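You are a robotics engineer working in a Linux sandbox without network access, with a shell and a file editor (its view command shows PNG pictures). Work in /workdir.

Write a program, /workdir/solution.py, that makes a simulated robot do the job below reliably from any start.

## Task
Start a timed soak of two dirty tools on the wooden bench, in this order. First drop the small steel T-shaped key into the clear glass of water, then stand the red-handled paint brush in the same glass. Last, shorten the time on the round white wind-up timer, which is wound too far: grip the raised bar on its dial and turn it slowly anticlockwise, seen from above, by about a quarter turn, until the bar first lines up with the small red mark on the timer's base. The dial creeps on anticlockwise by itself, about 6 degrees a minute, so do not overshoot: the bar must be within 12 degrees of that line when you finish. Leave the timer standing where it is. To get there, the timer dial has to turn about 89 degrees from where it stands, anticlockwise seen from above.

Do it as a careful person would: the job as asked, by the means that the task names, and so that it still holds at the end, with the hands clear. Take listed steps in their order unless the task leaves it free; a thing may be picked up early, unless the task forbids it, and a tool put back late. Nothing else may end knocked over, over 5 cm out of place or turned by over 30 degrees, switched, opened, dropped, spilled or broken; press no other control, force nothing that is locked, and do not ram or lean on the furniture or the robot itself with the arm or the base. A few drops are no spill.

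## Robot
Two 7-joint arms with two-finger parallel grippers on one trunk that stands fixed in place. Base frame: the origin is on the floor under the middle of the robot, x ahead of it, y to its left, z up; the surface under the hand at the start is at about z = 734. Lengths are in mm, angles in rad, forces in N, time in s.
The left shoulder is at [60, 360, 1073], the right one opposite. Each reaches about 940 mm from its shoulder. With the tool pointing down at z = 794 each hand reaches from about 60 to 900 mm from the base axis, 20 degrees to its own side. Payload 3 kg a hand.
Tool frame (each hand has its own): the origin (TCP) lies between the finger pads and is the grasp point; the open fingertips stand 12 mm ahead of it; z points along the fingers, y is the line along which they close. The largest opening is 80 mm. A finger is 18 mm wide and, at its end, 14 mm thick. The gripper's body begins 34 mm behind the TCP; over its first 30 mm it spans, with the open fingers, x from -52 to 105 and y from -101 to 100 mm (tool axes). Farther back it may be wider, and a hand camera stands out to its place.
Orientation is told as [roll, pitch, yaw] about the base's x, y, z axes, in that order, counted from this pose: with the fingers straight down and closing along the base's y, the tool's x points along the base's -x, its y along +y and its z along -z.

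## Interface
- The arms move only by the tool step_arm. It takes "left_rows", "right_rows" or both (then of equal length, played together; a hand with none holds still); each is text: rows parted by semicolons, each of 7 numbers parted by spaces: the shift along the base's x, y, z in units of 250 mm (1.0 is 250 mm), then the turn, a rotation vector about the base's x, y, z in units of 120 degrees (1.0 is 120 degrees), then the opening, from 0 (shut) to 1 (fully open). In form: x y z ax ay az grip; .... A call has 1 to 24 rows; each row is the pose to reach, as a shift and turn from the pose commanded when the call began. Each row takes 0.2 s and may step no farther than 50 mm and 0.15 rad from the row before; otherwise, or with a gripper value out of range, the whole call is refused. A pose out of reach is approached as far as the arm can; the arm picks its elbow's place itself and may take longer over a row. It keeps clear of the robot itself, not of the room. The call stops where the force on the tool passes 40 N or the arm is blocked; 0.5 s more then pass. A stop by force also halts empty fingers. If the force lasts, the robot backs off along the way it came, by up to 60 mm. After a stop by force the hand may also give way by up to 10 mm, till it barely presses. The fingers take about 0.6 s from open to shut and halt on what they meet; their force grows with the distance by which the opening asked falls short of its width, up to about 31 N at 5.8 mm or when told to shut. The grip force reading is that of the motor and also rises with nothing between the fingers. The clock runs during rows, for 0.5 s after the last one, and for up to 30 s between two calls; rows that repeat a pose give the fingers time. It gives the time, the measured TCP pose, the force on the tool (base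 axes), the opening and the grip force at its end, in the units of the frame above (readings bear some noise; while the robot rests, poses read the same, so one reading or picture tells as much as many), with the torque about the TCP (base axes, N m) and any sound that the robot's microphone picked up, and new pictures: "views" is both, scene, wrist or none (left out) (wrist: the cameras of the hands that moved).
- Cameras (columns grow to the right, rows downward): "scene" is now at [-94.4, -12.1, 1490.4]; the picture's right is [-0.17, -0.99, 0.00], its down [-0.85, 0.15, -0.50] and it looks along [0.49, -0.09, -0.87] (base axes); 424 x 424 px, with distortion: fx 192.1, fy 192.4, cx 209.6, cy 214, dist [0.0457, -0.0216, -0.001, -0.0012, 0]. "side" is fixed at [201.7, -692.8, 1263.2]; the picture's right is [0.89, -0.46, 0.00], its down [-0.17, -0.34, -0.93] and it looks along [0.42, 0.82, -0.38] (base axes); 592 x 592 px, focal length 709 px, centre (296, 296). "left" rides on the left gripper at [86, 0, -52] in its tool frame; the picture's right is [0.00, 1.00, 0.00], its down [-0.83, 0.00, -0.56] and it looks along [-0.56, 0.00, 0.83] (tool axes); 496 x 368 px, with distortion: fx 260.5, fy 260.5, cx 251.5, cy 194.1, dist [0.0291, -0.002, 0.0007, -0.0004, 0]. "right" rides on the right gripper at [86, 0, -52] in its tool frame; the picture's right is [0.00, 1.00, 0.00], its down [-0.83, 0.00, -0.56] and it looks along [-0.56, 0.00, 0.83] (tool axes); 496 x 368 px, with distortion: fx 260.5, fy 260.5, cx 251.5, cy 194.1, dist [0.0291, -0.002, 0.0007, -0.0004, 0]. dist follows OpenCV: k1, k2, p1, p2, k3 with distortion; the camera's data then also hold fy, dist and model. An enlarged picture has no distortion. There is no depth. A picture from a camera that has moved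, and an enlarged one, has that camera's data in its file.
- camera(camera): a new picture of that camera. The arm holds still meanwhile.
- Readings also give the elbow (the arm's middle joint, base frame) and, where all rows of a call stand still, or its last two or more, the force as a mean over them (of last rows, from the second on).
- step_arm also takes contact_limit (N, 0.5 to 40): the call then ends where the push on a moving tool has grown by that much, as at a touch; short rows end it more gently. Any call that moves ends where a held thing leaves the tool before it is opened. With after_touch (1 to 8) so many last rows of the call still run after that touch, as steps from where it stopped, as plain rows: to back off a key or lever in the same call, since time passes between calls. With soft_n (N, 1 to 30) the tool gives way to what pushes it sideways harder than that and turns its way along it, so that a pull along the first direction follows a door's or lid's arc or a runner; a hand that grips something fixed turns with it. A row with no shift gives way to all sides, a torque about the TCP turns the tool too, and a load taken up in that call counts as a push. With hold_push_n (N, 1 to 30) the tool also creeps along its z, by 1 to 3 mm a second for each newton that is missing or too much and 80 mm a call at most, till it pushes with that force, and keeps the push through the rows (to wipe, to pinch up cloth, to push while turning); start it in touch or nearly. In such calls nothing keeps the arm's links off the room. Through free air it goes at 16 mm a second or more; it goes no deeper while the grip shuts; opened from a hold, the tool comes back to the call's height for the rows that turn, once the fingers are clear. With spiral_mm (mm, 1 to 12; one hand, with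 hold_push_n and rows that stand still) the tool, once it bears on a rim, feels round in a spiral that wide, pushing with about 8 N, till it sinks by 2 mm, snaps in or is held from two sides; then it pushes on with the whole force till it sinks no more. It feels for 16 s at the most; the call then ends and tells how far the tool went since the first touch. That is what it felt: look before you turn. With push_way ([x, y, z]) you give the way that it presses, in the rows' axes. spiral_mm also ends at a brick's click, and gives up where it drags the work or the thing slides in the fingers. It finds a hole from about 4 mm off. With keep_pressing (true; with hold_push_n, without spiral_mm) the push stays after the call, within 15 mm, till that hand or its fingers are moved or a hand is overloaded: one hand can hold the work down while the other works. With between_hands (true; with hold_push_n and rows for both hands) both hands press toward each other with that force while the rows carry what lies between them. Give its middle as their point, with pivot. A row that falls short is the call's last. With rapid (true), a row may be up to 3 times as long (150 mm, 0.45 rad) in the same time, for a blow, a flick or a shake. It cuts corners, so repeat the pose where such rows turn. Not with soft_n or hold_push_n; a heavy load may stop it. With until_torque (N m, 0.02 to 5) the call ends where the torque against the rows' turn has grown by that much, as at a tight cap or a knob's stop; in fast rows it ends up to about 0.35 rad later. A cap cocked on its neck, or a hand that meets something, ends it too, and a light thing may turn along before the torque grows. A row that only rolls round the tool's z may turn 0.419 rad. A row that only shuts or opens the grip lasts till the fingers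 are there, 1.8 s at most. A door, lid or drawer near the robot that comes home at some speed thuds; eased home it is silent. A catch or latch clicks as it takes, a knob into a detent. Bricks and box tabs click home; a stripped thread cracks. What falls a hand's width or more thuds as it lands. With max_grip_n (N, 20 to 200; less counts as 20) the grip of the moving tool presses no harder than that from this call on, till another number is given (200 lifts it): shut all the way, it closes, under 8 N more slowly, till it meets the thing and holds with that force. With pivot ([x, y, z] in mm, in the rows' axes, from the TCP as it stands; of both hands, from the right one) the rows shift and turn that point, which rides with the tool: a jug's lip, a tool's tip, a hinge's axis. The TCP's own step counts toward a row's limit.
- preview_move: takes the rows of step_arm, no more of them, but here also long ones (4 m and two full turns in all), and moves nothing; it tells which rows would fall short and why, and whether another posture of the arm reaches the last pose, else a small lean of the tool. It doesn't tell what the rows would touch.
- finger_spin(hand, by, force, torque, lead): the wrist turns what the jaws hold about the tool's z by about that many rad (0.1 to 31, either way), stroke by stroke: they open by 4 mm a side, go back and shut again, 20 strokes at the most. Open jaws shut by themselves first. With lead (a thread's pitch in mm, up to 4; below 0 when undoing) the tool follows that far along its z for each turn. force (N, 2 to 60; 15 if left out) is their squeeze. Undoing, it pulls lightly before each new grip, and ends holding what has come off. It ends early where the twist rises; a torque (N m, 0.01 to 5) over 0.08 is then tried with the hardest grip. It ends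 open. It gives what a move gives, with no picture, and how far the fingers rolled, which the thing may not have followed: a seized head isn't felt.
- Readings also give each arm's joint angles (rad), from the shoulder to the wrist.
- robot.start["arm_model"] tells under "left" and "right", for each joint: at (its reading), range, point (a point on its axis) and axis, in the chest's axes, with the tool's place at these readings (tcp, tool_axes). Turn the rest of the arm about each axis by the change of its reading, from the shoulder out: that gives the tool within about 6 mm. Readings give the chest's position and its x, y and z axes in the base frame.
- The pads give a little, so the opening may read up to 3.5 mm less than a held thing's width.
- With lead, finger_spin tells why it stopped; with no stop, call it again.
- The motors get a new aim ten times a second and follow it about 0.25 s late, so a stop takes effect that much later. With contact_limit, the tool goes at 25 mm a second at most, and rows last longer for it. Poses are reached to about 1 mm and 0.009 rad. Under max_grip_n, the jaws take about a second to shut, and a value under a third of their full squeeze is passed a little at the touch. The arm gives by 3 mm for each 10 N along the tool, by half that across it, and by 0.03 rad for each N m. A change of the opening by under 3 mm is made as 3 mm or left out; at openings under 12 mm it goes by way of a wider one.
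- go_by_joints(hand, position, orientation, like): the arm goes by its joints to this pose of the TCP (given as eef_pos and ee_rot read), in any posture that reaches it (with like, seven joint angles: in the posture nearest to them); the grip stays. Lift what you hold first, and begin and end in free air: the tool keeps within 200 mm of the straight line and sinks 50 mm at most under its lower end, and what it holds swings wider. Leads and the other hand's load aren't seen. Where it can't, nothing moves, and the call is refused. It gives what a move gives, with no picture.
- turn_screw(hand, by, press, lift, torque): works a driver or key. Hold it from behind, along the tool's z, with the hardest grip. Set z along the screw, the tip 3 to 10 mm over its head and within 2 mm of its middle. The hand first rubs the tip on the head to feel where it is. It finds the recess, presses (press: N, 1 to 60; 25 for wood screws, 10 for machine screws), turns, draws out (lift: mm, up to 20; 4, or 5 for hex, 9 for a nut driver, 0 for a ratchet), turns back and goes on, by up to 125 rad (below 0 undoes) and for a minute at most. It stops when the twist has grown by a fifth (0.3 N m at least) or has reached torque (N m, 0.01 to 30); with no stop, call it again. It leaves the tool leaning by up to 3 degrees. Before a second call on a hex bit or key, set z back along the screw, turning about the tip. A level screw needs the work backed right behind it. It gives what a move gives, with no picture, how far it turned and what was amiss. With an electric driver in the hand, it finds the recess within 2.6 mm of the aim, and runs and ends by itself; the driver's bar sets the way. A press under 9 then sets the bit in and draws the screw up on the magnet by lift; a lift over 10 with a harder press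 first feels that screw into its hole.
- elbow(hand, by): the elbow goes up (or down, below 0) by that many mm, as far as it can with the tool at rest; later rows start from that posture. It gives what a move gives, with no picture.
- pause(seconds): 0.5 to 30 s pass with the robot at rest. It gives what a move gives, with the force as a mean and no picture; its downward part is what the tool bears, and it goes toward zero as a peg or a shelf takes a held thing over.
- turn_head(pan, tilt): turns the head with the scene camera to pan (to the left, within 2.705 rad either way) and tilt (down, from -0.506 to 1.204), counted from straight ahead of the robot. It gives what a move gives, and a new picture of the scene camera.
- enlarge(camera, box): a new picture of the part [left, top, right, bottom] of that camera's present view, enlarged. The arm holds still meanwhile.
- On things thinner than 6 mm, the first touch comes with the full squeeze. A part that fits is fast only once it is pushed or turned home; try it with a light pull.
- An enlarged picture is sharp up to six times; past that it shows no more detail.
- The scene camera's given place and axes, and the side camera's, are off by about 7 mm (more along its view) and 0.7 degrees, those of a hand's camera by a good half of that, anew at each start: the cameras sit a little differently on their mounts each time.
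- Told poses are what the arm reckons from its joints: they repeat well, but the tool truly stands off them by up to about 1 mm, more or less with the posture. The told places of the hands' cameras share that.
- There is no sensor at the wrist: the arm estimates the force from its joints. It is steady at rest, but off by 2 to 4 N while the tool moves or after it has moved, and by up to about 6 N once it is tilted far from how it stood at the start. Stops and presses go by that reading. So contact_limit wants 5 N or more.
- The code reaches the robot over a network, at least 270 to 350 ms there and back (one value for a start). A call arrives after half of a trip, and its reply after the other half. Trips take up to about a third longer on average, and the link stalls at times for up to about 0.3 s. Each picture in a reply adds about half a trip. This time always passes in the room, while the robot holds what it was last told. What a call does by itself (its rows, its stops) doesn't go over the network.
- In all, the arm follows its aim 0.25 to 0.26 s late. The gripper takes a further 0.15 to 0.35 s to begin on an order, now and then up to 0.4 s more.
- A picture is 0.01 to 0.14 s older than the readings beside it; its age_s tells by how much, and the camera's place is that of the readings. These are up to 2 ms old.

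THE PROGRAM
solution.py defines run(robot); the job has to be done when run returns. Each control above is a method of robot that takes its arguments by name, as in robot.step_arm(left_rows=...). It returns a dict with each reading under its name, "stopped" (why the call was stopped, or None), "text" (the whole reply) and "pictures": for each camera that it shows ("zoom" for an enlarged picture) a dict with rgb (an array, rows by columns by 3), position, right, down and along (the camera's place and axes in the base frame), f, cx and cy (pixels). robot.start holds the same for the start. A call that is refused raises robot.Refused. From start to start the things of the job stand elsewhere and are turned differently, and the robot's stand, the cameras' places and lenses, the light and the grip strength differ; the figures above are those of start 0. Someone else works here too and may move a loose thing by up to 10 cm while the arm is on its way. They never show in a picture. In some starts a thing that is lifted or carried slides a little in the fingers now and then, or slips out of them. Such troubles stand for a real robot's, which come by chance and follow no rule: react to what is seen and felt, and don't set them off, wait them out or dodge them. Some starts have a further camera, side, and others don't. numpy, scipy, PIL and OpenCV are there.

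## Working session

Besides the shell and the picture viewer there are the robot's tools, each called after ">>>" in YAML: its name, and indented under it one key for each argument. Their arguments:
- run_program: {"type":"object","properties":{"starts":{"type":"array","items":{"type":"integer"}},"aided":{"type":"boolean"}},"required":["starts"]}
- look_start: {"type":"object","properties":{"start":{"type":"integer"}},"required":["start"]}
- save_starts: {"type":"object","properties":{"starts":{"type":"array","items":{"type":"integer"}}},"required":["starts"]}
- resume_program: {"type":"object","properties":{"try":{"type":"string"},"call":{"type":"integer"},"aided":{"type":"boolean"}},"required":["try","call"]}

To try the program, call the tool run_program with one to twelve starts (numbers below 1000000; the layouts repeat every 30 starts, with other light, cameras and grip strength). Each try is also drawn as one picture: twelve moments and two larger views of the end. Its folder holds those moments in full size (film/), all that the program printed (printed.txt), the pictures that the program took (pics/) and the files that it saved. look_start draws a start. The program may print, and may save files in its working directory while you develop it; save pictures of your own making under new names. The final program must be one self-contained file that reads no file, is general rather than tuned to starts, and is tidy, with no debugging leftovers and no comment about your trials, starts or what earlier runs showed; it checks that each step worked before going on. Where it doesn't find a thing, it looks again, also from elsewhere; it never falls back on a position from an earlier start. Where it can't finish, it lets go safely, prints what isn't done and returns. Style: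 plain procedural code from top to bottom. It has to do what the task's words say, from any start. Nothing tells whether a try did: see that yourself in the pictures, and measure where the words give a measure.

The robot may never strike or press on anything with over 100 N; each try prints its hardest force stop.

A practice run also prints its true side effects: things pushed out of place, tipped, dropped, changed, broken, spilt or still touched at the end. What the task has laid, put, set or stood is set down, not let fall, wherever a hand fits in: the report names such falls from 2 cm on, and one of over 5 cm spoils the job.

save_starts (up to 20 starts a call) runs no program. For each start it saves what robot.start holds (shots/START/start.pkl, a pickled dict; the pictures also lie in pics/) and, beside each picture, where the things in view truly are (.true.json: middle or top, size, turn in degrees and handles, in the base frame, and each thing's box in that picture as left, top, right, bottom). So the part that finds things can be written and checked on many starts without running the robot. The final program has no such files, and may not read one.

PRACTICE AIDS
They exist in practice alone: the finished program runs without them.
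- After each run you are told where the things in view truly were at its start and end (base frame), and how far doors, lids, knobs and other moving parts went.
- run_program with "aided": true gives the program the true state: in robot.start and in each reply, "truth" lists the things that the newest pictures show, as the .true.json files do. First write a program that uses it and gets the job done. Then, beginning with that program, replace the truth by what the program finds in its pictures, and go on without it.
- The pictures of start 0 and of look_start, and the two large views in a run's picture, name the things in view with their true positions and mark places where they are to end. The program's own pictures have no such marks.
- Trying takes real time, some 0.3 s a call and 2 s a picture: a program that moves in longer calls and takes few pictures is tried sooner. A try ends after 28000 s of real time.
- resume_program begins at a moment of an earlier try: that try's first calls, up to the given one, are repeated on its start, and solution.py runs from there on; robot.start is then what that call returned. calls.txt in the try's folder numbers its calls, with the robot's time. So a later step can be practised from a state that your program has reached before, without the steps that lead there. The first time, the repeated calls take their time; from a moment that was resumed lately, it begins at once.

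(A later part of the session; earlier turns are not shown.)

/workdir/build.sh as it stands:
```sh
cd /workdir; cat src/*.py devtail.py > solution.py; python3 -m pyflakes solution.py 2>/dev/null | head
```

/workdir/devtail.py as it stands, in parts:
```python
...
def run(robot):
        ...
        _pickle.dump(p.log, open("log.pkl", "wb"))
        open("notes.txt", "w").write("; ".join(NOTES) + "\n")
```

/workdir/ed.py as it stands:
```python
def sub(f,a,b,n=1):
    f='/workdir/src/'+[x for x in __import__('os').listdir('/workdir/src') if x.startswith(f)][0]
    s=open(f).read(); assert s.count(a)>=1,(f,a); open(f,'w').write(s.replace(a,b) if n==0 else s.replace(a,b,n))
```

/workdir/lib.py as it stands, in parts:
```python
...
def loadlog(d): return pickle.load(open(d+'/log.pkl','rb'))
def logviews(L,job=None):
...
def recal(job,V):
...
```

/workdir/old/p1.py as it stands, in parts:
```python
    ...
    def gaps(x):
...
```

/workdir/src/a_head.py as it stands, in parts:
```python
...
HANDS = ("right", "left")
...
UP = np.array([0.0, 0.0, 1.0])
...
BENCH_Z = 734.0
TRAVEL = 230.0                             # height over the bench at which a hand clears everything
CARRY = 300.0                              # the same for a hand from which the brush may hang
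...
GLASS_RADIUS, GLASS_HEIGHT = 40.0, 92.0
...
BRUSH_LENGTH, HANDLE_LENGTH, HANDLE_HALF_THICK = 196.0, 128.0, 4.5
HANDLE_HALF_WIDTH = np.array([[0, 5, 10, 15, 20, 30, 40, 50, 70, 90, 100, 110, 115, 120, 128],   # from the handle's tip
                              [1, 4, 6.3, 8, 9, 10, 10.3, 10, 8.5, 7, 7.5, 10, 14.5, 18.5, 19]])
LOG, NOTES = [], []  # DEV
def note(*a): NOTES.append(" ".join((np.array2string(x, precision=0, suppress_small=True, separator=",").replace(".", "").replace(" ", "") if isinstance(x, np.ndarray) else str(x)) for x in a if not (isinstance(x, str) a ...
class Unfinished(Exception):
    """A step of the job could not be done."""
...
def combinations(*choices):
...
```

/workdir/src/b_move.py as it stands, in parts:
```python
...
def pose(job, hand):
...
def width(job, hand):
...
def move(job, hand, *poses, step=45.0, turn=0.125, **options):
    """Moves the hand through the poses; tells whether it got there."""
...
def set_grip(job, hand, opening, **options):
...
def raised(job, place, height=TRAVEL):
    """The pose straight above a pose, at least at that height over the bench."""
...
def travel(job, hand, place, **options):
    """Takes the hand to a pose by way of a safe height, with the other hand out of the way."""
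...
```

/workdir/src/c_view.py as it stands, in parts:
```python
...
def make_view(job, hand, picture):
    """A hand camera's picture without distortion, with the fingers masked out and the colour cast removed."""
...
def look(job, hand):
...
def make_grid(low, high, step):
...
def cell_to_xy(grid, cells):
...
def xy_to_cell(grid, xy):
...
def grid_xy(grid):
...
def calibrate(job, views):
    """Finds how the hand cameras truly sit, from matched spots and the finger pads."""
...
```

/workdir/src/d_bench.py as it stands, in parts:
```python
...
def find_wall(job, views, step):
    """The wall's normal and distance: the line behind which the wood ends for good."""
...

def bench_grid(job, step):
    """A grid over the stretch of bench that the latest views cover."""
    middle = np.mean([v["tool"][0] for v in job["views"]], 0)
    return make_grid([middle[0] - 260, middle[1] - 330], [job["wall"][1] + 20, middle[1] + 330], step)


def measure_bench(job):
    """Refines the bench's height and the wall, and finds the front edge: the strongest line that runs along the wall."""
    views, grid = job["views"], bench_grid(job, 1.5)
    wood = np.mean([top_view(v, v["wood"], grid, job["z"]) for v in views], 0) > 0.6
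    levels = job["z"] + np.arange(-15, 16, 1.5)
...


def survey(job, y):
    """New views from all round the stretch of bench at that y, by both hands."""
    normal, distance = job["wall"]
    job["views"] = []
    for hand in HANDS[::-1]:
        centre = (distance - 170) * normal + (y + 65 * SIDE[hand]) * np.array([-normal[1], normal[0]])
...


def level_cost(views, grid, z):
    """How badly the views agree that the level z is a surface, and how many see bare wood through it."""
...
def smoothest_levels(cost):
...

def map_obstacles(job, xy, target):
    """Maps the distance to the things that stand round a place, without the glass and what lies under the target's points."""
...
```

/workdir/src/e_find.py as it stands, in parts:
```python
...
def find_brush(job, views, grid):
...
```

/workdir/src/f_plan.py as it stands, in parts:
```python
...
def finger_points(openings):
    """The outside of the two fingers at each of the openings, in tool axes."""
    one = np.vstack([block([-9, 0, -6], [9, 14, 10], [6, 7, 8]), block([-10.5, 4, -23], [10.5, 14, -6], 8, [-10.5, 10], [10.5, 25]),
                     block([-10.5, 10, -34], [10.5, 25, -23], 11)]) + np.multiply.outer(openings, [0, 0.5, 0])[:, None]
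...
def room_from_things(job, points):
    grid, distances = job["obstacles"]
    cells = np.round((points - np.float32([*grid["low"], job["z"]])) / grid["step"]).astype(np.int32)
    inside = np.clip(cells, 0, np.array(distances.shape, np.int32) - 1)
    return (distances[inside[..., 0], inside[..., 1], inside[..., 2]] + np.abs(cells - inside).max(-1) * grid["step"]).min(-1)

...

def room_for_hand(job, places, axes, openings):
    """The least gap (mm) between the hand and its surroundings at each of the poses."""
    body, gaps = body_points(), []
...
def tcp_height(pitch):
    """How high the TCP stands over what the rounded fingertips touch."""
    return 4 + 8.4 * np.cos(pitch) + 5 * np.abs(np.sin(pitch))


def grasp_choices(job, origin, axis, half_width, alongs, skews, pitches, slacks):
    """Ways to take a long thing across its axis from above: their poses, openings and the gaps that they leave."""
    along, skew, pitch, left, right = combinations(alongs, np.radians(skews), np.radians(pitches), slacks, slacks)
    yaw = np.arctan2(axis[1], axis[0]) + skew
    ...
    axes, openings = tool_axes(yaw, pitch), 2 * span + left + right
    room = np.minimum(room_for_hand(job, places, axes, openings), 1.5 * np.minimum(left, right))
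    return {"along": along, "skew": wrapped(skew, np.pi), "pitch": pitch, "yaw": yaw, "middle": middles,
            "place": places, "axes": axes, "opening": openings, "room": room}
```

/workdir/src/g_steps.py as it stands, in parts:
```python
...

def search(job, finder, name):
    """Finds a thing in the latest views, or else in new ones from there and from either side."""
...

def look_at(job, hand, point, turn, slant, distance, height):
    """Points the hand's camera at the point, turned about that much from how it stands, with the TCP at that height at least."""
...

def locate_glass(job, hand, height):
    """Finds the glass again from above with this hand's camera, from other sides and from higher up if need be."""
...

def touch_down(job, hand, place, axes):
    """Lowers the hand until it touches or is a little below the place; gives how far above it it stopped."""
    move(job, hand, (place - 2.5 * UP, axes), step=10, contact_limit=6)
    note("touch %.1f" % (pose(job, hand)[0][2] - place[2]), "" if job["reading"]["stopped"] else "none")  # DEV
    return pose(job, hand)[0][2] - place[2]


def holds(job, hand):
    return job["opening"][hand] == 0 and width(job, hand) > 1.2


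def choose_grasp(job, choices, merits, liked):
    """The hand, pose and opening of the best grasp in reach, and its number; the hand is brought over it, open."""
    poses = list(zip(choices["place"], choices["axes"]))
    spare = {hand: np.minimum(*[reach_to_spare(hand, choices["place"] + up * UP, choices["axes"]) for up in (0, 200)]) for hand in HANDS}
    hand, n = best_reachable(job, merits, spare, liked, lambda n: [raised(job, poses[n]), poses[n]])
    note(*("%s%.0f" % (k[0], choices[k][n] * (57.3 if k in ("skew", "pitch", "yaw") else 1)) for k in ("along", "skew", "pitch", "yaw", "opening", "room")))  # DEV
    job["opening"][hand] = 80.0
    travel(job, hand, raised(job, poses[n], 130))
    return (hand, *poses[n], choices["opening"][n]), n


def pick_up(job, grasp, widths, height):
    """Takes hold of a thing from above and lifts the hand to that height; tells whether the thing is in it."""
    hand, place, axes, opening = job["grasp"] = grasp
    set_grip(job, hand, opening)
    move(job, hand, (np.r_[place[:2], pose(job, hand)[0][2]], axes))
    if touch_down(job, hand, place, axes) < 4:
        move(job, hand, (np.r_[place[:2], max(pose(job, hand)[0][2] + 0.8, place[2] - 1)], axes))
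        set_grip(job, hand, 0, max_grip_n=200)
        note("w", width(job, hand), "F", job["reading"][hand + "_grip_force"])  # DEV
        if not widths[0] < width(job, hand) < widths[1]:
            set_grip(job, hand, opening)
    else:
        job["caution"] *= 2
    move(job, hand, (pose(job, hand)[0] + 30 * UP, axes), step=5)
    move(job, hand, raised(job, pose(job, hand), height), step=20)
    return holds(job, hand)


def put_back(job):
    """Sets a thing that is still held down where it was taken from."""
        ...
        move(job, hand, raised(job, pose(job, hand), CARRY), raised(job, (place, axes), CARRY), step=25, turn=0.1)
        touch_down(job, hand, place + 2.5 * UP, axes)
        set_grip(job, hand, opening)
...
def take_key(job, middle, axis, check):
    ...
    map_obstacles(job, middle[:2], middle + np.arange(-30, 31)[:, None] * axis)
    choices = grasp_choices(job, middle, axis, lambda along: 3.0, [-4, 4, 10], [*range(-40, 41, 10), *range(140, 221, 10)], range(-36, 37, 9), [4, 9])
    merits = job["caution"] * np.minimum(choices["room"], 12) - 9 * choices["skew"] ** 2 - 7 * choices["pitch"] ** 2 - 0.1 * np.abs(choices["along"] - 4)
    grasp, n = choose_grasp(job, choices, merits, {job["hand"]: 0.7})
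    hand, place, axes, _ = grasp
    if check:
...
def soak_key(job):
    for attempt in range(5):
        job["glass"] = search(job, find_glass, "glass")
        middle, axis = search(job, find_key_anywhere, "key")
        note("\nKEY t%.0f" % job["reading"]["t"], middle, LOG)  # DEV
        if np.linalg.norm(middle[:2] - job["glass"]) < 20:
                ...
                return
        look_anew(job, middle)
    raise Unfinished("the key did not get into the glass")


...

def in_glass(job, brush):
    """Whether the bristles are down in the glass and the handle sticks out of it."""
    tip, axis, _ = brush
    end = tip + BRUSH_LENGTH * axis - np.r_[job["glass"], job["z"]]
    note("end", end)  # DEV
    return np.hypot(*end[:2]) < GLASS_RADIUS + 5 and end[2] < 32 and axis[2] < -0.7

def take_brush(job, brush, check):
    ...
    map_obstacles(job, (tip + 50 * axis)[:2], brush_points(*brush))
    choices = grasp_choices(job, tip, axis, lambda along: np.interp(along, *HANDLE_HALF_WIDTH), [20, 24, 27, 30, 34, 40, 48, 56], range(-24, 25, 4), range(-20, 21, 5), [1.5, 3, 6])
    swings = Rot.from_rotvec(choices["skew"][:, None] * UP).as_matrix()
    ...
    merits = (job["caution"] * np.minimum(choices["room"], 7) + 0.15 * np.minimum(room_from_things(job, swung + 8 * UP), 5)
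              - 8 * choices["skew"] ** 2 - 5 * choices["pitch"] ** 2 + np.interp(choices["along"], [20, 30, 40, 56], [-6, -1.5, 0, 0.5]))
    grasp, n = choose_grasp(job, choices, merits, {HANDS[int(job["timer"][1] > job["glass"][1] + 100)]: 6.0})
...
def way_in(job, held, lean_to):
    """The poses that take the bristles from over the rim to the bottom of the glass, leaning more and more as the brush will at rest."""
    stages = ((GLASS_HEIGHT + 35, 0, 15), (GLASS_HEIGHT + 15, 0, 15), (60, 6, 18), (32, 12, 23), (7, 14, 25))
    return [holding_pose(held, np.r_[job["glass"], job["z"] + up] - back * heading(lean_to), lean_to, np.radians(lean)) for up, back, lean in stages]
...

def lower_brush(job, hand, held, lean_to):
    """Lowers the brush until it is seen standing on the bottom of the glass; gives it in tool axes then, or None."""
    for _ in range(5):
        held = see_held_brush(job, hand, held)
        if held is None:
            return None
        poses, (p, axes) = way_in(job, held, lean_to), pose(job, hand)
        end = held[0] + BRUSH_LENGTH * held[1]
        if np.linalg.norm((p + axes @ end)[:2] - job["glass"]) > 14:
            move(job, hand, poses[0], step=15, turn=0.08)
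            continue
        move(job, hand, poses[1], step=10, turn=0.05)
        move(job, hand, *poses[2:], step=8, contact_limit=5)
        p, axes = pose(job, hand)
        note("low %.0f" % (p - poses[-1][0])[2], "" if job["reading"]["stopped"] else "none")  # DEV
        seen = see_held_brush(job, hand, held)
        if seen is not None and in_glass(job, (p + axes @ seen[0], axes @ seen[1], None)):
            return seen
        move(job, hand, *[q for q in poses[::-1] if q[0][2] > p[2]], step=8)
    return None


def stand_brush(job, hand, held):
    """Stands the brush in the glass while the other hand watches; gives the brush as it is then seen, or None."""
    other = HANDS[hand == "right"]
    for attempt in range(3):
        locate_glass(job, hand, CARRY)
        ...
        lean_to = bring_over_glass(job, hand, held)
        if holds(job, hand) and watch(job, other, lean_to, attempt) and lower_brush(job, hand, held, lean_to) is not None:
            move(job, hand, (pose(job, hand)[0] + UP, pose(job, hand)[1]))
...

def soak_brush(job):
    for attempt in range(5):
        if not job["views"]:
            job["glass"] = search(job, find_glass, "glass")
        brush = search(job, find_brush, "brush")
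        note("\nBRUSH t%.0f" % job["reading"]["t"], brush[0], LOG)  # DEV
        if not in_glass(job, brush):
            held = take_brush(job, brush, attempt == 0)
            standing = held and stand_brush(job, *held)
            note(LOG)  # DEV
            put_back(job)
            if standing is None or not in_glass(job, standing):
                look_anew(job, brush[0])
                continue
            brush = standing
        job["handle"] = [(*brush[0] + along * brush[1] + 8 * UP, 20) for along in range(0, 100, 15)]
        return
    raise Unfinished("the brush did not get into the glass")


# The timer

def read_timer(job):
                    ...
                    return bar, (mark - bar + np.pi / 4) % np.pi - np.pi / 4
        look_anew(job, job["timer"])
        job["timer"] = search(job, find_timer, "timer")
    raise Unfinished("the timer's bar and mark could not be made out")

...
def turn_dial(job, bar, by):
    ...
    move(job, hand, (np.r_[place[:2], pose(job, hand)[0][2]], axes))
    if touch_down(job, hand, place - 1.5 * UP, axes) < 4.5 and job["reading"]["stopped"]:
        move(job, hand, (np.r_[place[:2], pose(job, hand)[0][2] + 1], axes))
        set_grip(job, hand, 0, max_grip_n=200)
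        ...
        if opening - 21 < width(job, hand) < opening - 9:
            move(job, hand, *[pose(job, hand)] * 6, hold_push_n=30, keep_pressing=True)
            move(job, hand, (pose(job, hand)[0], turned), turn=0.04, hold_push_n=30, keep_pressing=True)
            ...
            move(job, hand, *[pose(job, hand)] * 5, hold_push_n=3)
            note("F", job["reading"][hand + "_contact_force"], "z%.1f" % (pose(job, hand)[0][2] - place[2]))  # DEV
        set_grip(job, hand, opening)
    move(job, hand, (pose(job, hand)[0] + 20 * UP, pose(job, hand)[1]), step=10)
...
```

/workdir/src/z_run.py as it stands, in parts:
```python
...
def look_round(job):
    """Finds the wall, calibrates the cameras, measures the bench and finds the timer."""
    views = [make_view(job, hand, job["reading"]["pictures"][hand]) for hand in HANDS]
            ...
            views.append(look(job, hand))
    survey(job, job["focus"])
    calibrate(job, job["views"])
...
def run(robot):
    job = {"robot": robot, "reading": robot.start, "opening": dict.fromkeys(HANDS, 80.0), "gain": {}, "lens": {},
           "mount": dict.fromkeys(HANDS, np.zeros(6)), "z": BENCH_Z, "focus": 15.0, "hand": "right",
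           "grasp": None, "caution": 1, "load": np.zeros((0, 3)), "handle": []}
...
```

```bash
cd /workdir && python3 - <<'EOF'
from ed import sub
import re
# bench
s=open('src/d_bench.py').read()
a=s.index('def map_obstacles'); 
s=s[:a]+'''def measure_heights(job):
    """A map of how high things stand on the surveyed stretch of bench, without the glass."""
    grid = bench_grid(job, job["views"], 1.5)
    levels = np.arange(0, 104, 2.0)
    cost, wood = np.array([level_cost(job["views"], grid, job["z"] + z) for z in levels]).swapaxes(0, 1)
    cost[1:] += 0.4 * np.minimum(wood[1:], 3) + 0.1 * np.clip(np.cumsum(np.minimum(wood, 1), 0)[1:] - 8, 0, 10)
    heights = ndi.median_filter(levels[smoothest_levels(cost)], 3)
    cells = grid_xy(grid)
    depth = cells @ job["wall"][0]
    heights[(depth < job["front"] + 3) | (depth > job["wall"][1] - 12) | (np.linalg.norm(cells - job["glass"], axis=2) < GLASS_RADIUS + 4)] = 0
    return grid, heights


def map_obstacles(job, xy, target):
    """Maps the distance to the things that stand round a place; what lies under the target's points is struck off for good."""
    grid, heights = job["heights"] = job["heights"] or measure_heights(job)
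    tops, last = np.zeros(grid["shape"]), np.array(grid["shape"]) - 1
    np.maximum.at(tops, tuple(np.clip(np.round(xy_to_cell(grid, target)), 0, last).astype(int).T), target[:, 2] - job["z"] + 14)
    heights[heights < ndi.grey_dilation(tops, 5)] = 0
    low, high = [np.clip(xy_to_cell(grid, xy + side), 0, last).astype(int) for side in (-165, 165)]
    near = heights[low[0]:high[0] + 1, low[1]:high[1] + 1]
    near = ndi.grey_opening(np.where(near > 4, ndi.grey_closing(near, 13), 0), 3)[..., None]
    solid = (near >= np.arange(0, 120, 1.5)) & (near > 0)
    distances = (ndi.distance_transform_edt(~solid) - ndi.distance_transform_edt(solid)) * 1.5 - 0.75
    job["obstacles"] = (cell_to_xy(grid, low), distances.astype(np.float32))
    job["H"] = near[..., 0]  # DEV


'''
open('src/d_bench.py','w').write(s)
sub('d','''def bench_grid(job, step):
    """A grid over the stretch of bench that the latest views cover."""
    middle = np.mean([v["tool"][0] for v in job["views"]], 0)
    return make_grid([middle[0] - 260, middle[1] - 330], [job["wall"][1] + 20, middle[1] + 330], step)
''','''def bench_grid(job, views, step):
    """A grid over the stretch of bench that the views cover."""
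    normal, distance = job["wall"]
    ends = np.mean([v["tool"][0][1] for v in views]) + np.array([-330, 330])
    wall = (distance - ends * normal[1]) / normal[0]
    return make_grid([wall.min() - (distance - job["front"]) - 70, ends[0]], [wall.max() + 10, ends[1]], step)
''')
sub('d','''    views, grid = job["views"], bench_grid(job, 1.5)
''','''    job["front"] = job["wall"][1] - 380
    views, grid = job["views"], bench_grid(job, job["views"], 1.5)
''')
sub('d','''    job["views"] = []
''','''    job["views"], job["heights"] = [], None
''')
# plan
sub('f','''    one = np.vstack([block([-9, 0, -6], [9, 14, 10], [6, 7, 8]), block([-10.5, 4, -23], [10.5, 14, -6], 8, [-10.5, 10], [10.5, 25]),''',
'''    one = np.vstack([block([-9, 0, -6], [9, 14, 11], [4.5, 5, 6]), block([-10.5, 4, -23], [10.5, 14, -6], [5.3, 5, 6], [-10.5, 10], [10.5, 25]),''')
sub('f','''    grid, distances = job["obstacles"]
    cells = np.round((points - np.float32([*grid["low"], job["z"]])) / grid["step"]).astype(np.int32)''','''    low, distances = job["obstacles"]
    cells = np.round((points - np.float32([*low, job["z"]])) / 1.5).astype(np.int32)''')
sub('f','''.max(-1) * grid["step"]).min(-1)''','''.max(-1) * 1.5).min(-1)''')
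sub('f','''def room_for_hand(job, places, axes, openings):
    """The least gap (mm) between the hand and its surroundings at each of the poses."""''','''def room_for_hand(job, places, axes, openings):
    """The least gap (mm) between the hand and its surroundings at each of the poses."""''')
sub('f','''    """How high the TCP stands over what the rounded fingertips touch."""
    return 4 + 8.4 * np.cos(pitch) + 5 * np.abs(np.sin(pitch))''','''    """How high the TCP stands over what the fingertips touch."""
    return 12.5 * np.cos(pitch) + 9.3 * np.abs(np.sin(pitch))''')
sub('f','''def grasp_choices(job, origin, axis, half_width, alongs, skews, pitches, slacks):
    """Ways to take a long thing across its axis from above: their poses, openings and the gaps that they leave."""
    along, skew, pitch, left, right = combinations(alongs, np.radians(skews), np.radians(pitches), slacks, slacks)''','''def grasp_choices(job, origin, axis, half_width, alongs, skews, pitches, slacks, lead=0.0):
    """Ways to take a long thing across its axis: their poses, openings and gaps. The fingers come down lead (mm) short of their place."""
    along, skew, pitch, left, right = combinations(alongs, np.radians(skews), np.radians(pitches), slacks, slacks)''')
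sub('f','''    room = np.minimum(room_for_hand(job, places, axes, openings), 1.5 * np.minimum(left, right))
''','''    starts = places - lead * axis * [1, 1, 0]
    room = np.minimum(room_for_hand(job, starts, axes, openings), 1.5 * np.minimum(left, right) + 1)
    if lead:
        room = np.minimum(room, room_for_hand(job, places, axes, openings) + 3)
''')
sub('f','''"place": places, "axes"''','''"start": starts, "place": places, "axes"''')

s=open('src/g_steps.py').read()
a=s.index('def search'); b=s.index('def look_at')
s=s[:a]+s[b:]
a=s.index('def locate_glass')
s=s[:a]+'''def glance(job, xy):
    """Four new views of a place on the bench, by the hand that works."""
    hand, views = job["hand"], []
    job["opening"][hand] = 80.0
    for corner in ([-45, 65], [45, 65], [45, -65], [-45, -65]):
        look_at(job, hand, np.r_[xy[:2] + corner, job["z"]], 0, np.radians(15), 300, TRAVEL)
        views.append(look(job, hand))
    return views


def search(job, finder, name, left=None):
    """Finds a thing in the survey, or round the place that it has left; else in new surveys from there and from either side."""
    middle = FIRST_LOOK_Y if left is None else (left[1] + job["glass"][1]) / 2
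    for shift in (None, 0, 230, -230):
        if shift is not None:
            survey(job, middle + shift)
            note("SURVEY", name, shift)  # DEV
        views = glance(job, left) if shift is None and left is not None else job["views"]
        grid = bench_grid(job, views, 1.0)
        if shift is not None or left is not None:
            glass = find_glass(job, views, grid)
            note("G", glass if glass is None else glass - job.get("glass", 0), LOG)  # DEV
            if glass is not None:
                job["glass"] = glass
        found = finder(job, views, grid)
        if found is not None:
            return found
    raise Unfinished(f"the {name} was not found")


'''+s[a:]
a=s.index('def touch_down'); b=s.index('def put_back')
s=s[:a]+'''def touch_down(job, hand, place, axes):
    """Lowers the hand until it touches or is well below the place; gives how far above it it stopped."""
    move(job, hand, (place - 7 * UP, axes), step=10, contact_limit=6)
    note("touch %.1f" % (pose(job, hand)[0][2] - place[2]), "" if job["reading"]["stopped"] else "none")  # DEV
    return pose(job, hand)[0][2] - place[2]


def holds(job, hand):
    return job["opening"][hand] == 0 and width(job, hand) > 1.2


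def choose_grasp(job, choices, merits, liked):
    """The best grasp in reach, and its number; its hand is brought over it, open."""
    poses = list(zip(choices["start"], choices["axes"]))
    spare = {hand: np.minimum(*[reach_to_spare(hand, choices["place"] + up * UP, choices["axes"]) for up in (0, 200)]) for hand in HANDS}
    hand, n = best_reachable(job, merits, spare, liked, lambda n: [raised(job, poses[n]), (choices["place"][n], poses[n][1])])
    note(*("%s%.0f" % (k[0], choices[k][n] * (57.3 if k in ("skew", "pitch", "yaw") else 1)) for k in ("along", "skew", "pitch", "yaw", "opening", "room")))  # DEV
    job["opening"][hand] = 80.0
    travel(job, hand, raised(job, poses[n], 130))
    return (hand, *[choices[key][n] for key in ("start", "place", "axes", "opening")]), n


def pick_up(job, grasp, widths, height):
    """Takes hold of a thing from above and lifts the hand to that height; tells whether the thing is in it."""
    hand, start, place, axes, opening = job["grasp"] = grasp
    set_grip(job, hand, opening)
    move(job, hand, (np.r_[start[:2], pose(job, hand)[0][2]], axes))
    for _ in range(3):
        miss = touch_down(job, hand, start, axes)
        if miss > 3.2:
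            job["caution"] *= 2
            break
        move(job, hand, (place + max(miss + 0.2, -3) * UP, axes), step=4)
        level = pose(job, hand)[0][2]
        set_grip(job, hand, 0, max_grip_n=200)
        note("w", width(job, hand), "F%.0f" % job["reading"][hand + "_grip_force"], "up%.1f" % (pose(job, hand)[0][2] - level))  # DEV
        if widths[0] < width(job, hand) < widths[1]:
            break
        rode_over = pose(job, hand)[0][2] > level + 0.7
        set_grip(job, hand, opening)
        if not rode_over:
            break
    move(job, hand, (pose(job, hand)[0] + 30 * UP, axes), step=6)
    move(job, hand, raised(job, pose(job, hand), height if holds(job, hand) else 140), step=25)
    note("" if holds(job, hand) else "EMPTY")  # DEV
    return holds(job, hand)


'''+s[b:]
open('src/g_steps.py','w').write(s)
sub('g','hand, place, axes, opening = job["grasp"]\n','hand, _, place, axes, opening = job["grasp"]\n')
sub('g','touch_down(job, hand, place + 2.5 * UP, axes)','touch_down(job, hand, place + 6 * UP, axes)')
sub('g','hand, place, axes, _ = grasp','hand, _, place, axes, _ = grasp',0)
sub('g','''job["caution"] * np.minimum(choices["room"], 12) - 9 * choices["skew"] ** 2''','''job["caution"] * np.minimum(choices["room"], 8) - 12 * choices["skew"] ** 2''')
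sub('g','range(-36, 37, 9), [4, 9])','range(-36, 37, 9), [3, 6])')
sub('g','''    for attempt in range(5):
        job["glass"] = search(job, find_glass, "glass")
        middle, axis = search(job, find_key_anywhere, "key")
''','''    middle = None
    for attempt in range(8):
        middle, axis = search(job, find_key_anywhere, "key", middle)
''')
sub('g','''                return
        look_anew(job, middle)
''','''                return
            middle = np.r_[(middle[:2] + job["glass"]) / 2, middle[2]]
''')
sub('g','''[20, 24, 27, 30, 34, 40, 48, 56], range(-24, 25, 4), range(-20, 21, 5), [1.5, 3, 6])''','''[24, 27, 30, 34, 40, 48, 56], range(-24, 25, 4), range(-20, 11, 5), [2, 4], 8.0)''')
sub('g','np.interp(choices["along"], [20, 30, 40, 56], [-6, -1.5, 0, 0.5])','np.interp(choices["along"], [24, 30, 40, 56], [-2.5, -1, 0, 0.5])')
s=open('src/g_steps.py').read()
a=s.index('def lower_brush'); b=s.index('def stand_brush')
s=s[:a]+'''def lower_brush(job, hand, held, lean_to):
    """Lowers the brush into the glass; tells whether it is seen standing on the bottom, and else takes it out again."""
    for _ in range(5):
        held = see_held_brush(job, hand, held)
        if held is None:
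            return False
        poses, (p, axes) = way_in(job, held, lean_to), pose(job, hand)
        if np.linalg.norm((p + axes @ (held[0] + BRUSH_LENGTH * held[1]))[:2] - job["glass"]) > 16:
            move(job, hand, poses[0], step=15, turn=0.08)
            continue
        move(job, hand, poses[1], step=10, turn=0.05)
        for _ in range(3):
            level = pose(job, hand)[0][2]
            move(job, hand, *[q for q in poses[2:] if q[0][2] < level - 1], step=8, contact_limit=6)
            p, axes = pose(job, hand)
            note("low %.0f" % (p - poses[-1][0])[2], "" if job["reading"]["stopped"] else "none")  # DEV
            if p[2] < poses[-1][0][2] + 9 or not holds(job, hand):
                break
        seen = see_held_brush(job, hand, held)
        if seen is not None and in_glass(job, (p + axes @ seen[0], axes @ seen[1], None), 30):
            return True
        move(job, hand, *[q for q in poses[::-1] if q[0][2] > p[2]], step=8)
    return False


'''+s[b:]
a=s.index('def soak_brush'); b=s.index('# The timer')
s=s[:a]+'''def soak_brush(job):
    left = None
    for attempt in range(8):
        brush = search(job, find_brush, "brush", left)
        note("\\nBRUSH t%.0f" % job["reading"]["t"], brush[0], LOG)  # DEV
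        left = brush[0] + 60 * brush[1]
        if not in_glass(job, brush, 50):
            held = take_brush(job, brush, attempt == 0)
            brush = held and stand_brush(job, *held)
            put_back(job)
        if brush is not None and in_glass(job, brush, 50):
            job["handle"] = [(*brush[0] + along * brush[1] + 8 * UP, 20) for along in range(0, 100, 15)]
            return
    raise Unfinished("the brush did not get into the glass")


'''+s[b:]
open('src/g_steps.py','w').write(s)
sub('g','lower_brush(job, hand, held, lean_to) is not None:','lower_brush(job, hand, held, lean_to):')
sub('g','''def in_glass(job, brush):
    """Whether the bristles are down in the glass and the handle sticks out of it."""''','''def in_glass(job, brush, height):
    """Whether the bristles end in the glass, below that height over the bench, and the handle sticks out of it."""''')
sub('g','''    note("end", end)  # DEV
    return np.hypot(*end[:2]) < GLASS_RADIUS + 5 and end[2] < 32''','''    note(*(("end", end) if axis[2] < -0.5 else ()))  # DEV
    return np.hypot(*end[:2]) < GLASS_RADIUS + 5 and end[2] < height''')
sub('g','(32, 12, 23), (7, 14, 25))','(32, 12, 23), (8, 14, 25))')
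sub('g','''        look_anew(job, job["timer"])
        job["timer"] = search(job, find_timer, "timer")
''','''        job["timer"] = search(job, find_timer, "timer", job["timer"])
''')
sub('g','''    if touch_down(job, hand, place - 1.5 * UP, axes) < 4.5 and job["reading"]["stopped"]:
        move(job, hand, (np.r_[place[:2], pose(job, hand)[0][2] + 1], axes))''','''    if -5.5 < touch_down(job, hand, place - 1.5 * UP, axes) < 3.5:
        move(job, hand, (np.r_[place[:2], pose(job, hand)[0][2] + 0.5], axes))''')
sub('g','hold_push_n=30, keep_pressing=True)','hold_push_n=30, keep_pressing=True, soft_n=3)',0)
sub('g','''            note("F", job["reading"][hand + "_contact_force"], "z%.1f" % (pose(job, hand)[0][2] - place[2]))  # DEV\n''','')
sub('z','''    survey(job, job["focus"])''','''    survey(job, FIRST_LOOK_Y)''')
sub('z','''    job["timer"] = search(job, find_timer, "timer")''','''    job["glass"] = search(job, find_glass, "glass")
    job["timer"] = search(job, find_timer, "timer")''')
sub('z',''' "focus": 15.0,''','')
sub('z','''Finds the wall, calibrates the cameras, measures the bench and finds the timer.''','''Finds the wall, calibrates the cameras, measures the bench and finds the glass and the timer.''')
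sub('a','TRAVEL =','FIRST_LOOK_Y = 15.0                        # the search starts on the bench straight ahead\nTRAVEL =')
sub('a','(x, str) and x == "")))','(x, str) and x == "")))')
EOF
sed -i 's|"; ".join(NOTES)|"; ".join(n for n in NOTES if n)|' devtail.py
sh build.sh; cat > u9.py <<'EOF'
from lib import *
for d in ('runs/015_start132','runs/015_start150','runs/015_start129'):
    L=loadlog(d); job,V=logviews(L); find_wall(job,[make_view(job,h,L[0][2]['pictures'][h]) for h in HANDS],4.0); job['views']=V[:12]; job['handle']=[]; job['heights']=None
    t=time.time(); calibrate(job,V[:12]); recal(job,V); t1=time.time(); measure_bench(job); t2=time.time(); g=bench_grid(job,V[:12],1.0); job['glass']=find_glass(job,V[:12],g); t3=time.time()
    brush=find_brush(job,V[:12],g); tip,axis,_=brush; t4=time.time()
    map_obstacles(job,(tip+50*axis)[:2],brush_points(*brush)); t5=time.time();map_obstacles(job,(tip+50*axis)[:2],brush_points(*brush)); t6=time.time()
    c=grasp_choices(job,tip,axis,lambda a: np.interp(a,*HANDLE_HALF_WIDTH),[24, 27, 30, 34, 40, 48, 56], range(-24, 25, 4), range(-20, 11, 5), [2, 4], 8.0); t7=time.time()
    print(d,job['z'],job['front'],job['wall'],np.diff([t,t1,t2,t3,t4,t5,t6,t7]))
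    out=[]
    for a in [24, 27, 30, 34, 40]:
        m=(c['along']==a); n=np.flatnonzero(m)[c['room'][m].argmax()]
        out.append('%d: %.1f(%.0f,%.0f)'%(a,c['room'][n],np.degrees(c['skew'][n]),np.degrees(c['pitch'][n])))
    print('  ',' | '.join(out))
    # false positives of the key: last survey, key in glass
    idx=[k for k in range(len(V)-11) if not any(v['zoom'] for v in V[k:k+12]) and [v['hand'][0] for v in V[k:k+12]]==list('l'*6+'r'*6)][-1]
    for W in (V[idx:idx+12],V[idx:idx+4],V[idx+6:idx+10]):
        print('   key:',[((lambda r: None if r is None else (r[0][:2]-job['glass']).round().tolist())(find_key(job,W,bench_grid(job,W,1.0),h)),LOG[0]) for h in (4.,16.,28.)])
EOF
python3 u9.py
```

```text
runs/015_start132 734.8257978916473 489.75 (array([ 1., -0.]), np.float64(795.0)) [2.2 0.7 0.2 1.4 2.8 0.3 0.4]
   24: 1.8(24,-15) | 27: 0.8(24,-10) | 30: -0.5(20,-10) | 34: -1.1(12,-20) | 40: -3.4(12,-10)
   key: [([-112.0, 10.0], 0.53), ([195.0, -284.0], 0.53), (None, 0.44)]
   key: [(None, 0.46), (None, 0.38), (None, 0.39)]
   key: [([-0.0, 5.0], 0.54), ([-1.0, 6.0], 0.74), ([-2.0, 3.0], 0.8)]
runs/015_start150 734.7158939986874 489.75 (array([ 1., -0.]), np.float64(795.0)) [1.5 0.6 0.2 1.3 2.5 0.3 0.4]
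   24: 3.5(24,-20) | 27: 2.2(20,-20) | 30: 0.8(20,-20) | 34: 0.1(20,-10) | 40: -2.2(8,-20)
   key: [(None, 0.46), ([196.0, -284.0], 0.53), (None, 0.44)]
   key: [(None, 0.41), (None, 0.46), (None, 0.47)]
   key: [([0.0, 3.0], 0.59), ([-2.0, 2.0], 0.76), ([-3.0, -0.0], 0.78)]
runs/015_start129 734.6911726987769 588.75 (array([ 1., -0.]), np.float64(895.0)) [1.7 0.6 0.2 1.6 2.5 0.3 0.4]
   24: 6.8(8,-15) | 27: 5.6(4,-15) | 30: 4.7(4,-10) | 34: 4.0(-4,-15) | 40: 2.0(-8,-10)
   key: [(None, 0.48), ([223.0, -268.0], 0.53), ([-67.0, -192.0], 0.5)]
   key: [(None, 0.47), (None, 0.44), (None, 0.43)]
   key: [([1.0, 1.0], 0.58), ([-1.0, 0.0], 0.75), ([-2.0, -2.0], 0.78)]
```

```bash
cd /workdir && ls && wc -l src/*.py && cat src/a_head.py src/b_move.py
```

```text
blocked.py
build.sh
calls.py
devtail.py
ed.py
grasps.py
kit.py
lib.py
mont.py
old
per.py
per2.py
pics
plan.py
rep.py
runs
shots
solution.py
src
start0
t2.py
t3.py
t5.py
t6.py
u1.py
u2.py
u3.py
u4.py
u5.py
u6.py
u7.py
u8.py
u9.py
view
x1.py
x2.py
x3.py
x4.py
x5.py
   49 src/a_head.py
   85 src/b_move.py
  201 src/c_view.py
  116 src/d_bench.py
  180 src/e_find.py
  116 src/f_plan.py
  442 src/g_steps.py
   38 src/z_run.py
 1227 total
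"""Drop the key into the glass, stand the brush in it, and turn the timer's bar to its red mark."""
import itertools

import cv2
import numpy as np
from scipy import ndimage as ndi
from scipy.optimize import least_squares
from scipy.spatial.transform import Rotation as Rot

HANDS = ("right", "left")
SIDE = {"right": -1, "left": 1}
UP = np.array([0.0, 0.0, 1.0])
FINGERS_DOWN = np.diag([-1.0, 1.0, -1.0])
BENCH_Z = 734.0
FIRST_LOOK_Y = 15.0                        # the search starts on the bench straight ahead
TRAVEL = 230.0                             # height over the bench at which a hand clears everything
CARRY = 300.0                              # the same for a hand from which the brush may hang
PAD_MIDDLE = np.array([-1.5, 45.9, 3.0])   # middle of an open finger's pad as its camera sees it, in tool axes
CAMERA_AT, CAMERA_SLANT = np.array([86.0, 0.0, -52.0]), np.radians(34)
CAMERA_AXES = np.array([[0, -0.829, -0.559], [1, 0, 0], [0, -0.559, 0.829]])
GLASS_RADIUS, GLASS_HEIGHT = 40.0, 92.0
DIAL_RADIUS, DIAL_TOP, BAR_TOP, MARK_TOP = 36.0, 32.5, 38.0, 24.5
BRUSH_LENGTH, HANDLE_LENGTH, HANDLE_HALF_THICK = 196.0, 128.0, 4.5
HANDLE_HALF_WIDTH = np.array([[0, 5, 10, 15, 20, 30, 40, 50, 70, 90, 100, 110, 115, 120, 128],   # from the handle's tip
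                              [1, 4, 6.3, 8, 9, 10, 10.3, 10, 8.5, 7, 7.5, 10, 14.5, 18.5, 19]])


LOG, NOTES = [], []  # DEV
def note(*a): NOTES.append(" ".join((np.array2string(x, precision=0, suppress_small=True, separator=",").replace(".", "").replace(" ", "") if isinstance(x, np.ndarray) else str(x)) for x in a if not (isinstance(x, str) and x == "")))  # DEV
class Unfinished(Exception):
    """A step of the job could not be done."""


def heading(angle):
    return np.stack([np.cos(angle), np.sin(angle), np.zeros_like(angle)], -1)


def wrapped(angle, period=2 * np.pi):
    return (angle + period / 2) % period - period / 2


def unit(vector):
    return vector / np.linalg.norm(vector, axis=-1, keepdims=True)


def combinations(*choices):
    return np.array(list(itertools.product(*choices)), float).T


# Moving the arms

def tool_axes(yaw, pitch=0.0, roll=0.0):
    """Fingers down, then pitched away from the camera's side, then turned to the yaw."""
    angles = np.stack(np.broadcast_arrays(roll, -pitch, yaw), -1)
    return Rot.from_euler("xyz", angles).as_matrix() @ FINGERS_DOWN


def pose(job, hand):
    reading = job["reading"]
    return np.array(reading[hand + "_eef_pos"], float), Rot.from_euler("xyz", reading[hand + "_ee_rot"]).as_matrix() @ FINGERS_DOWN


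def shoulder(hand):
    return np.array([60.0, 360.0 * SIDE[hand], 1073.0])


def width(job, hand):
    return job["reading"][hand + "_gripper_width"]


def swing_twist(hand, axes):
    """The tool's lean, and its turn about itself counted within the range of the wrist."""
    normal = np.cross(-UP, axes[:, 2])
    swing = normal / max(np.linalg.norm(normal), 1e-9) * np.arctan2(np.linalg.norm(normal), -axes[2, 2])
    rest = Rot.from_rotvec(-swing).as_matrix() @ axes @ FINGERS_DOWN
    middle = -SIDE[hand] * np.radians(80)
    return np.array([swing[0], swing[1], middle + wrapped(np.arctan2(rest[1, 0], rest[0, 0]) - middle)])


def path_through(hand, poses, step, turn):
    """Poses no more than step (mm) and turn (rad) apart, from the first of the given ones through the others."""
    path = []
    for (p0, axes0), (p1, axes1) in zip(poses, poses[1:]):
        a0, a1 = swing_twist(hand, axes0), swing_twist(hand, axes1)
        count = int(max(1, np.ceil(np.linalg.norm(p1 - p0) / step), np.ceil(np.linalg.norm(a1 - a0) / turn)))
        for share in np.arange(1, count + 1) / count:
            a = a0 + share * (a1 - a0)
            path.append((p0 + share * (p1 - p0), Rot.from_rotvec([a[0], a[1], 0]).as_matrix() @ tool_axes(a[2])))
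    return path


def rows_for(job, hand, path):
    p0, axes0 = pose(job, hand)
    rows = [[*(p - p0) / 250, *Rot.from_matrix(axes @ axes0.T).as_rotvec() / np.radians(120), job["opening"][hand] / 80] for p, axes in path]
    return {hand + "_rows": ";".join(" ".join(f"{value:.5f}" for value in row) for row in rows)}


def move(job, hand, *poses, step=45.0, turn=0.125, **options):
    """Moves the hand through the poses; tells whether it got there."""
    while poses:
        path = path_through(hand, [pose(job, hand), *poses], step, turn)
        path, poses = path[:22], path[22:]
        job["reading"] = job["robot"].step_arm(**rows_for(job, hand, path), **options)
        p, axes = pose(job, hand)
        if job["reading"]["stopped"] or np.linalg.norm(p - path[-1][0]) > 20 or np.abs(axes - path[-1][1]).max() > 0.15:
            return False
    return True


def set_grip(job, hand, opening, **options):
    job["opening"][hand] = float(opening)
    move(job, hand, pose(job, hand), **options)


def raised(job, place, height=TRAVEL):
    """The pose straight above a pose, at least at that height over the bench."""
    p, axes = place
    return np.array([p[0], p[1], max(p[2], job["z"] + height)]), axes


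def park(job, hand):
    p, axes = pose(job, hand)
    rest = np.array([job["wall"][1] - 340, 450 * SIDE[hand], job["z"] + 320])
    if np.linalg.norm(p - rest) > 10:
        twist = SIDE[hand] * np.clip(SIDE[hand] * swing_twist(hand, axes)[2], -2.6, 0)
        move(job, hand, raised(job, (p, axes)), (rest, tool_axes(twist)))


def travel(job, hand, place, **options):
    """Takes the hand to a pose by way of a safe height, with the other hand out of the way."""
    park(job, HANDS[hand == "right"])
    return move(job, hand, raised(job, pose(job, hand)), raised(job, place), place, **options)
```

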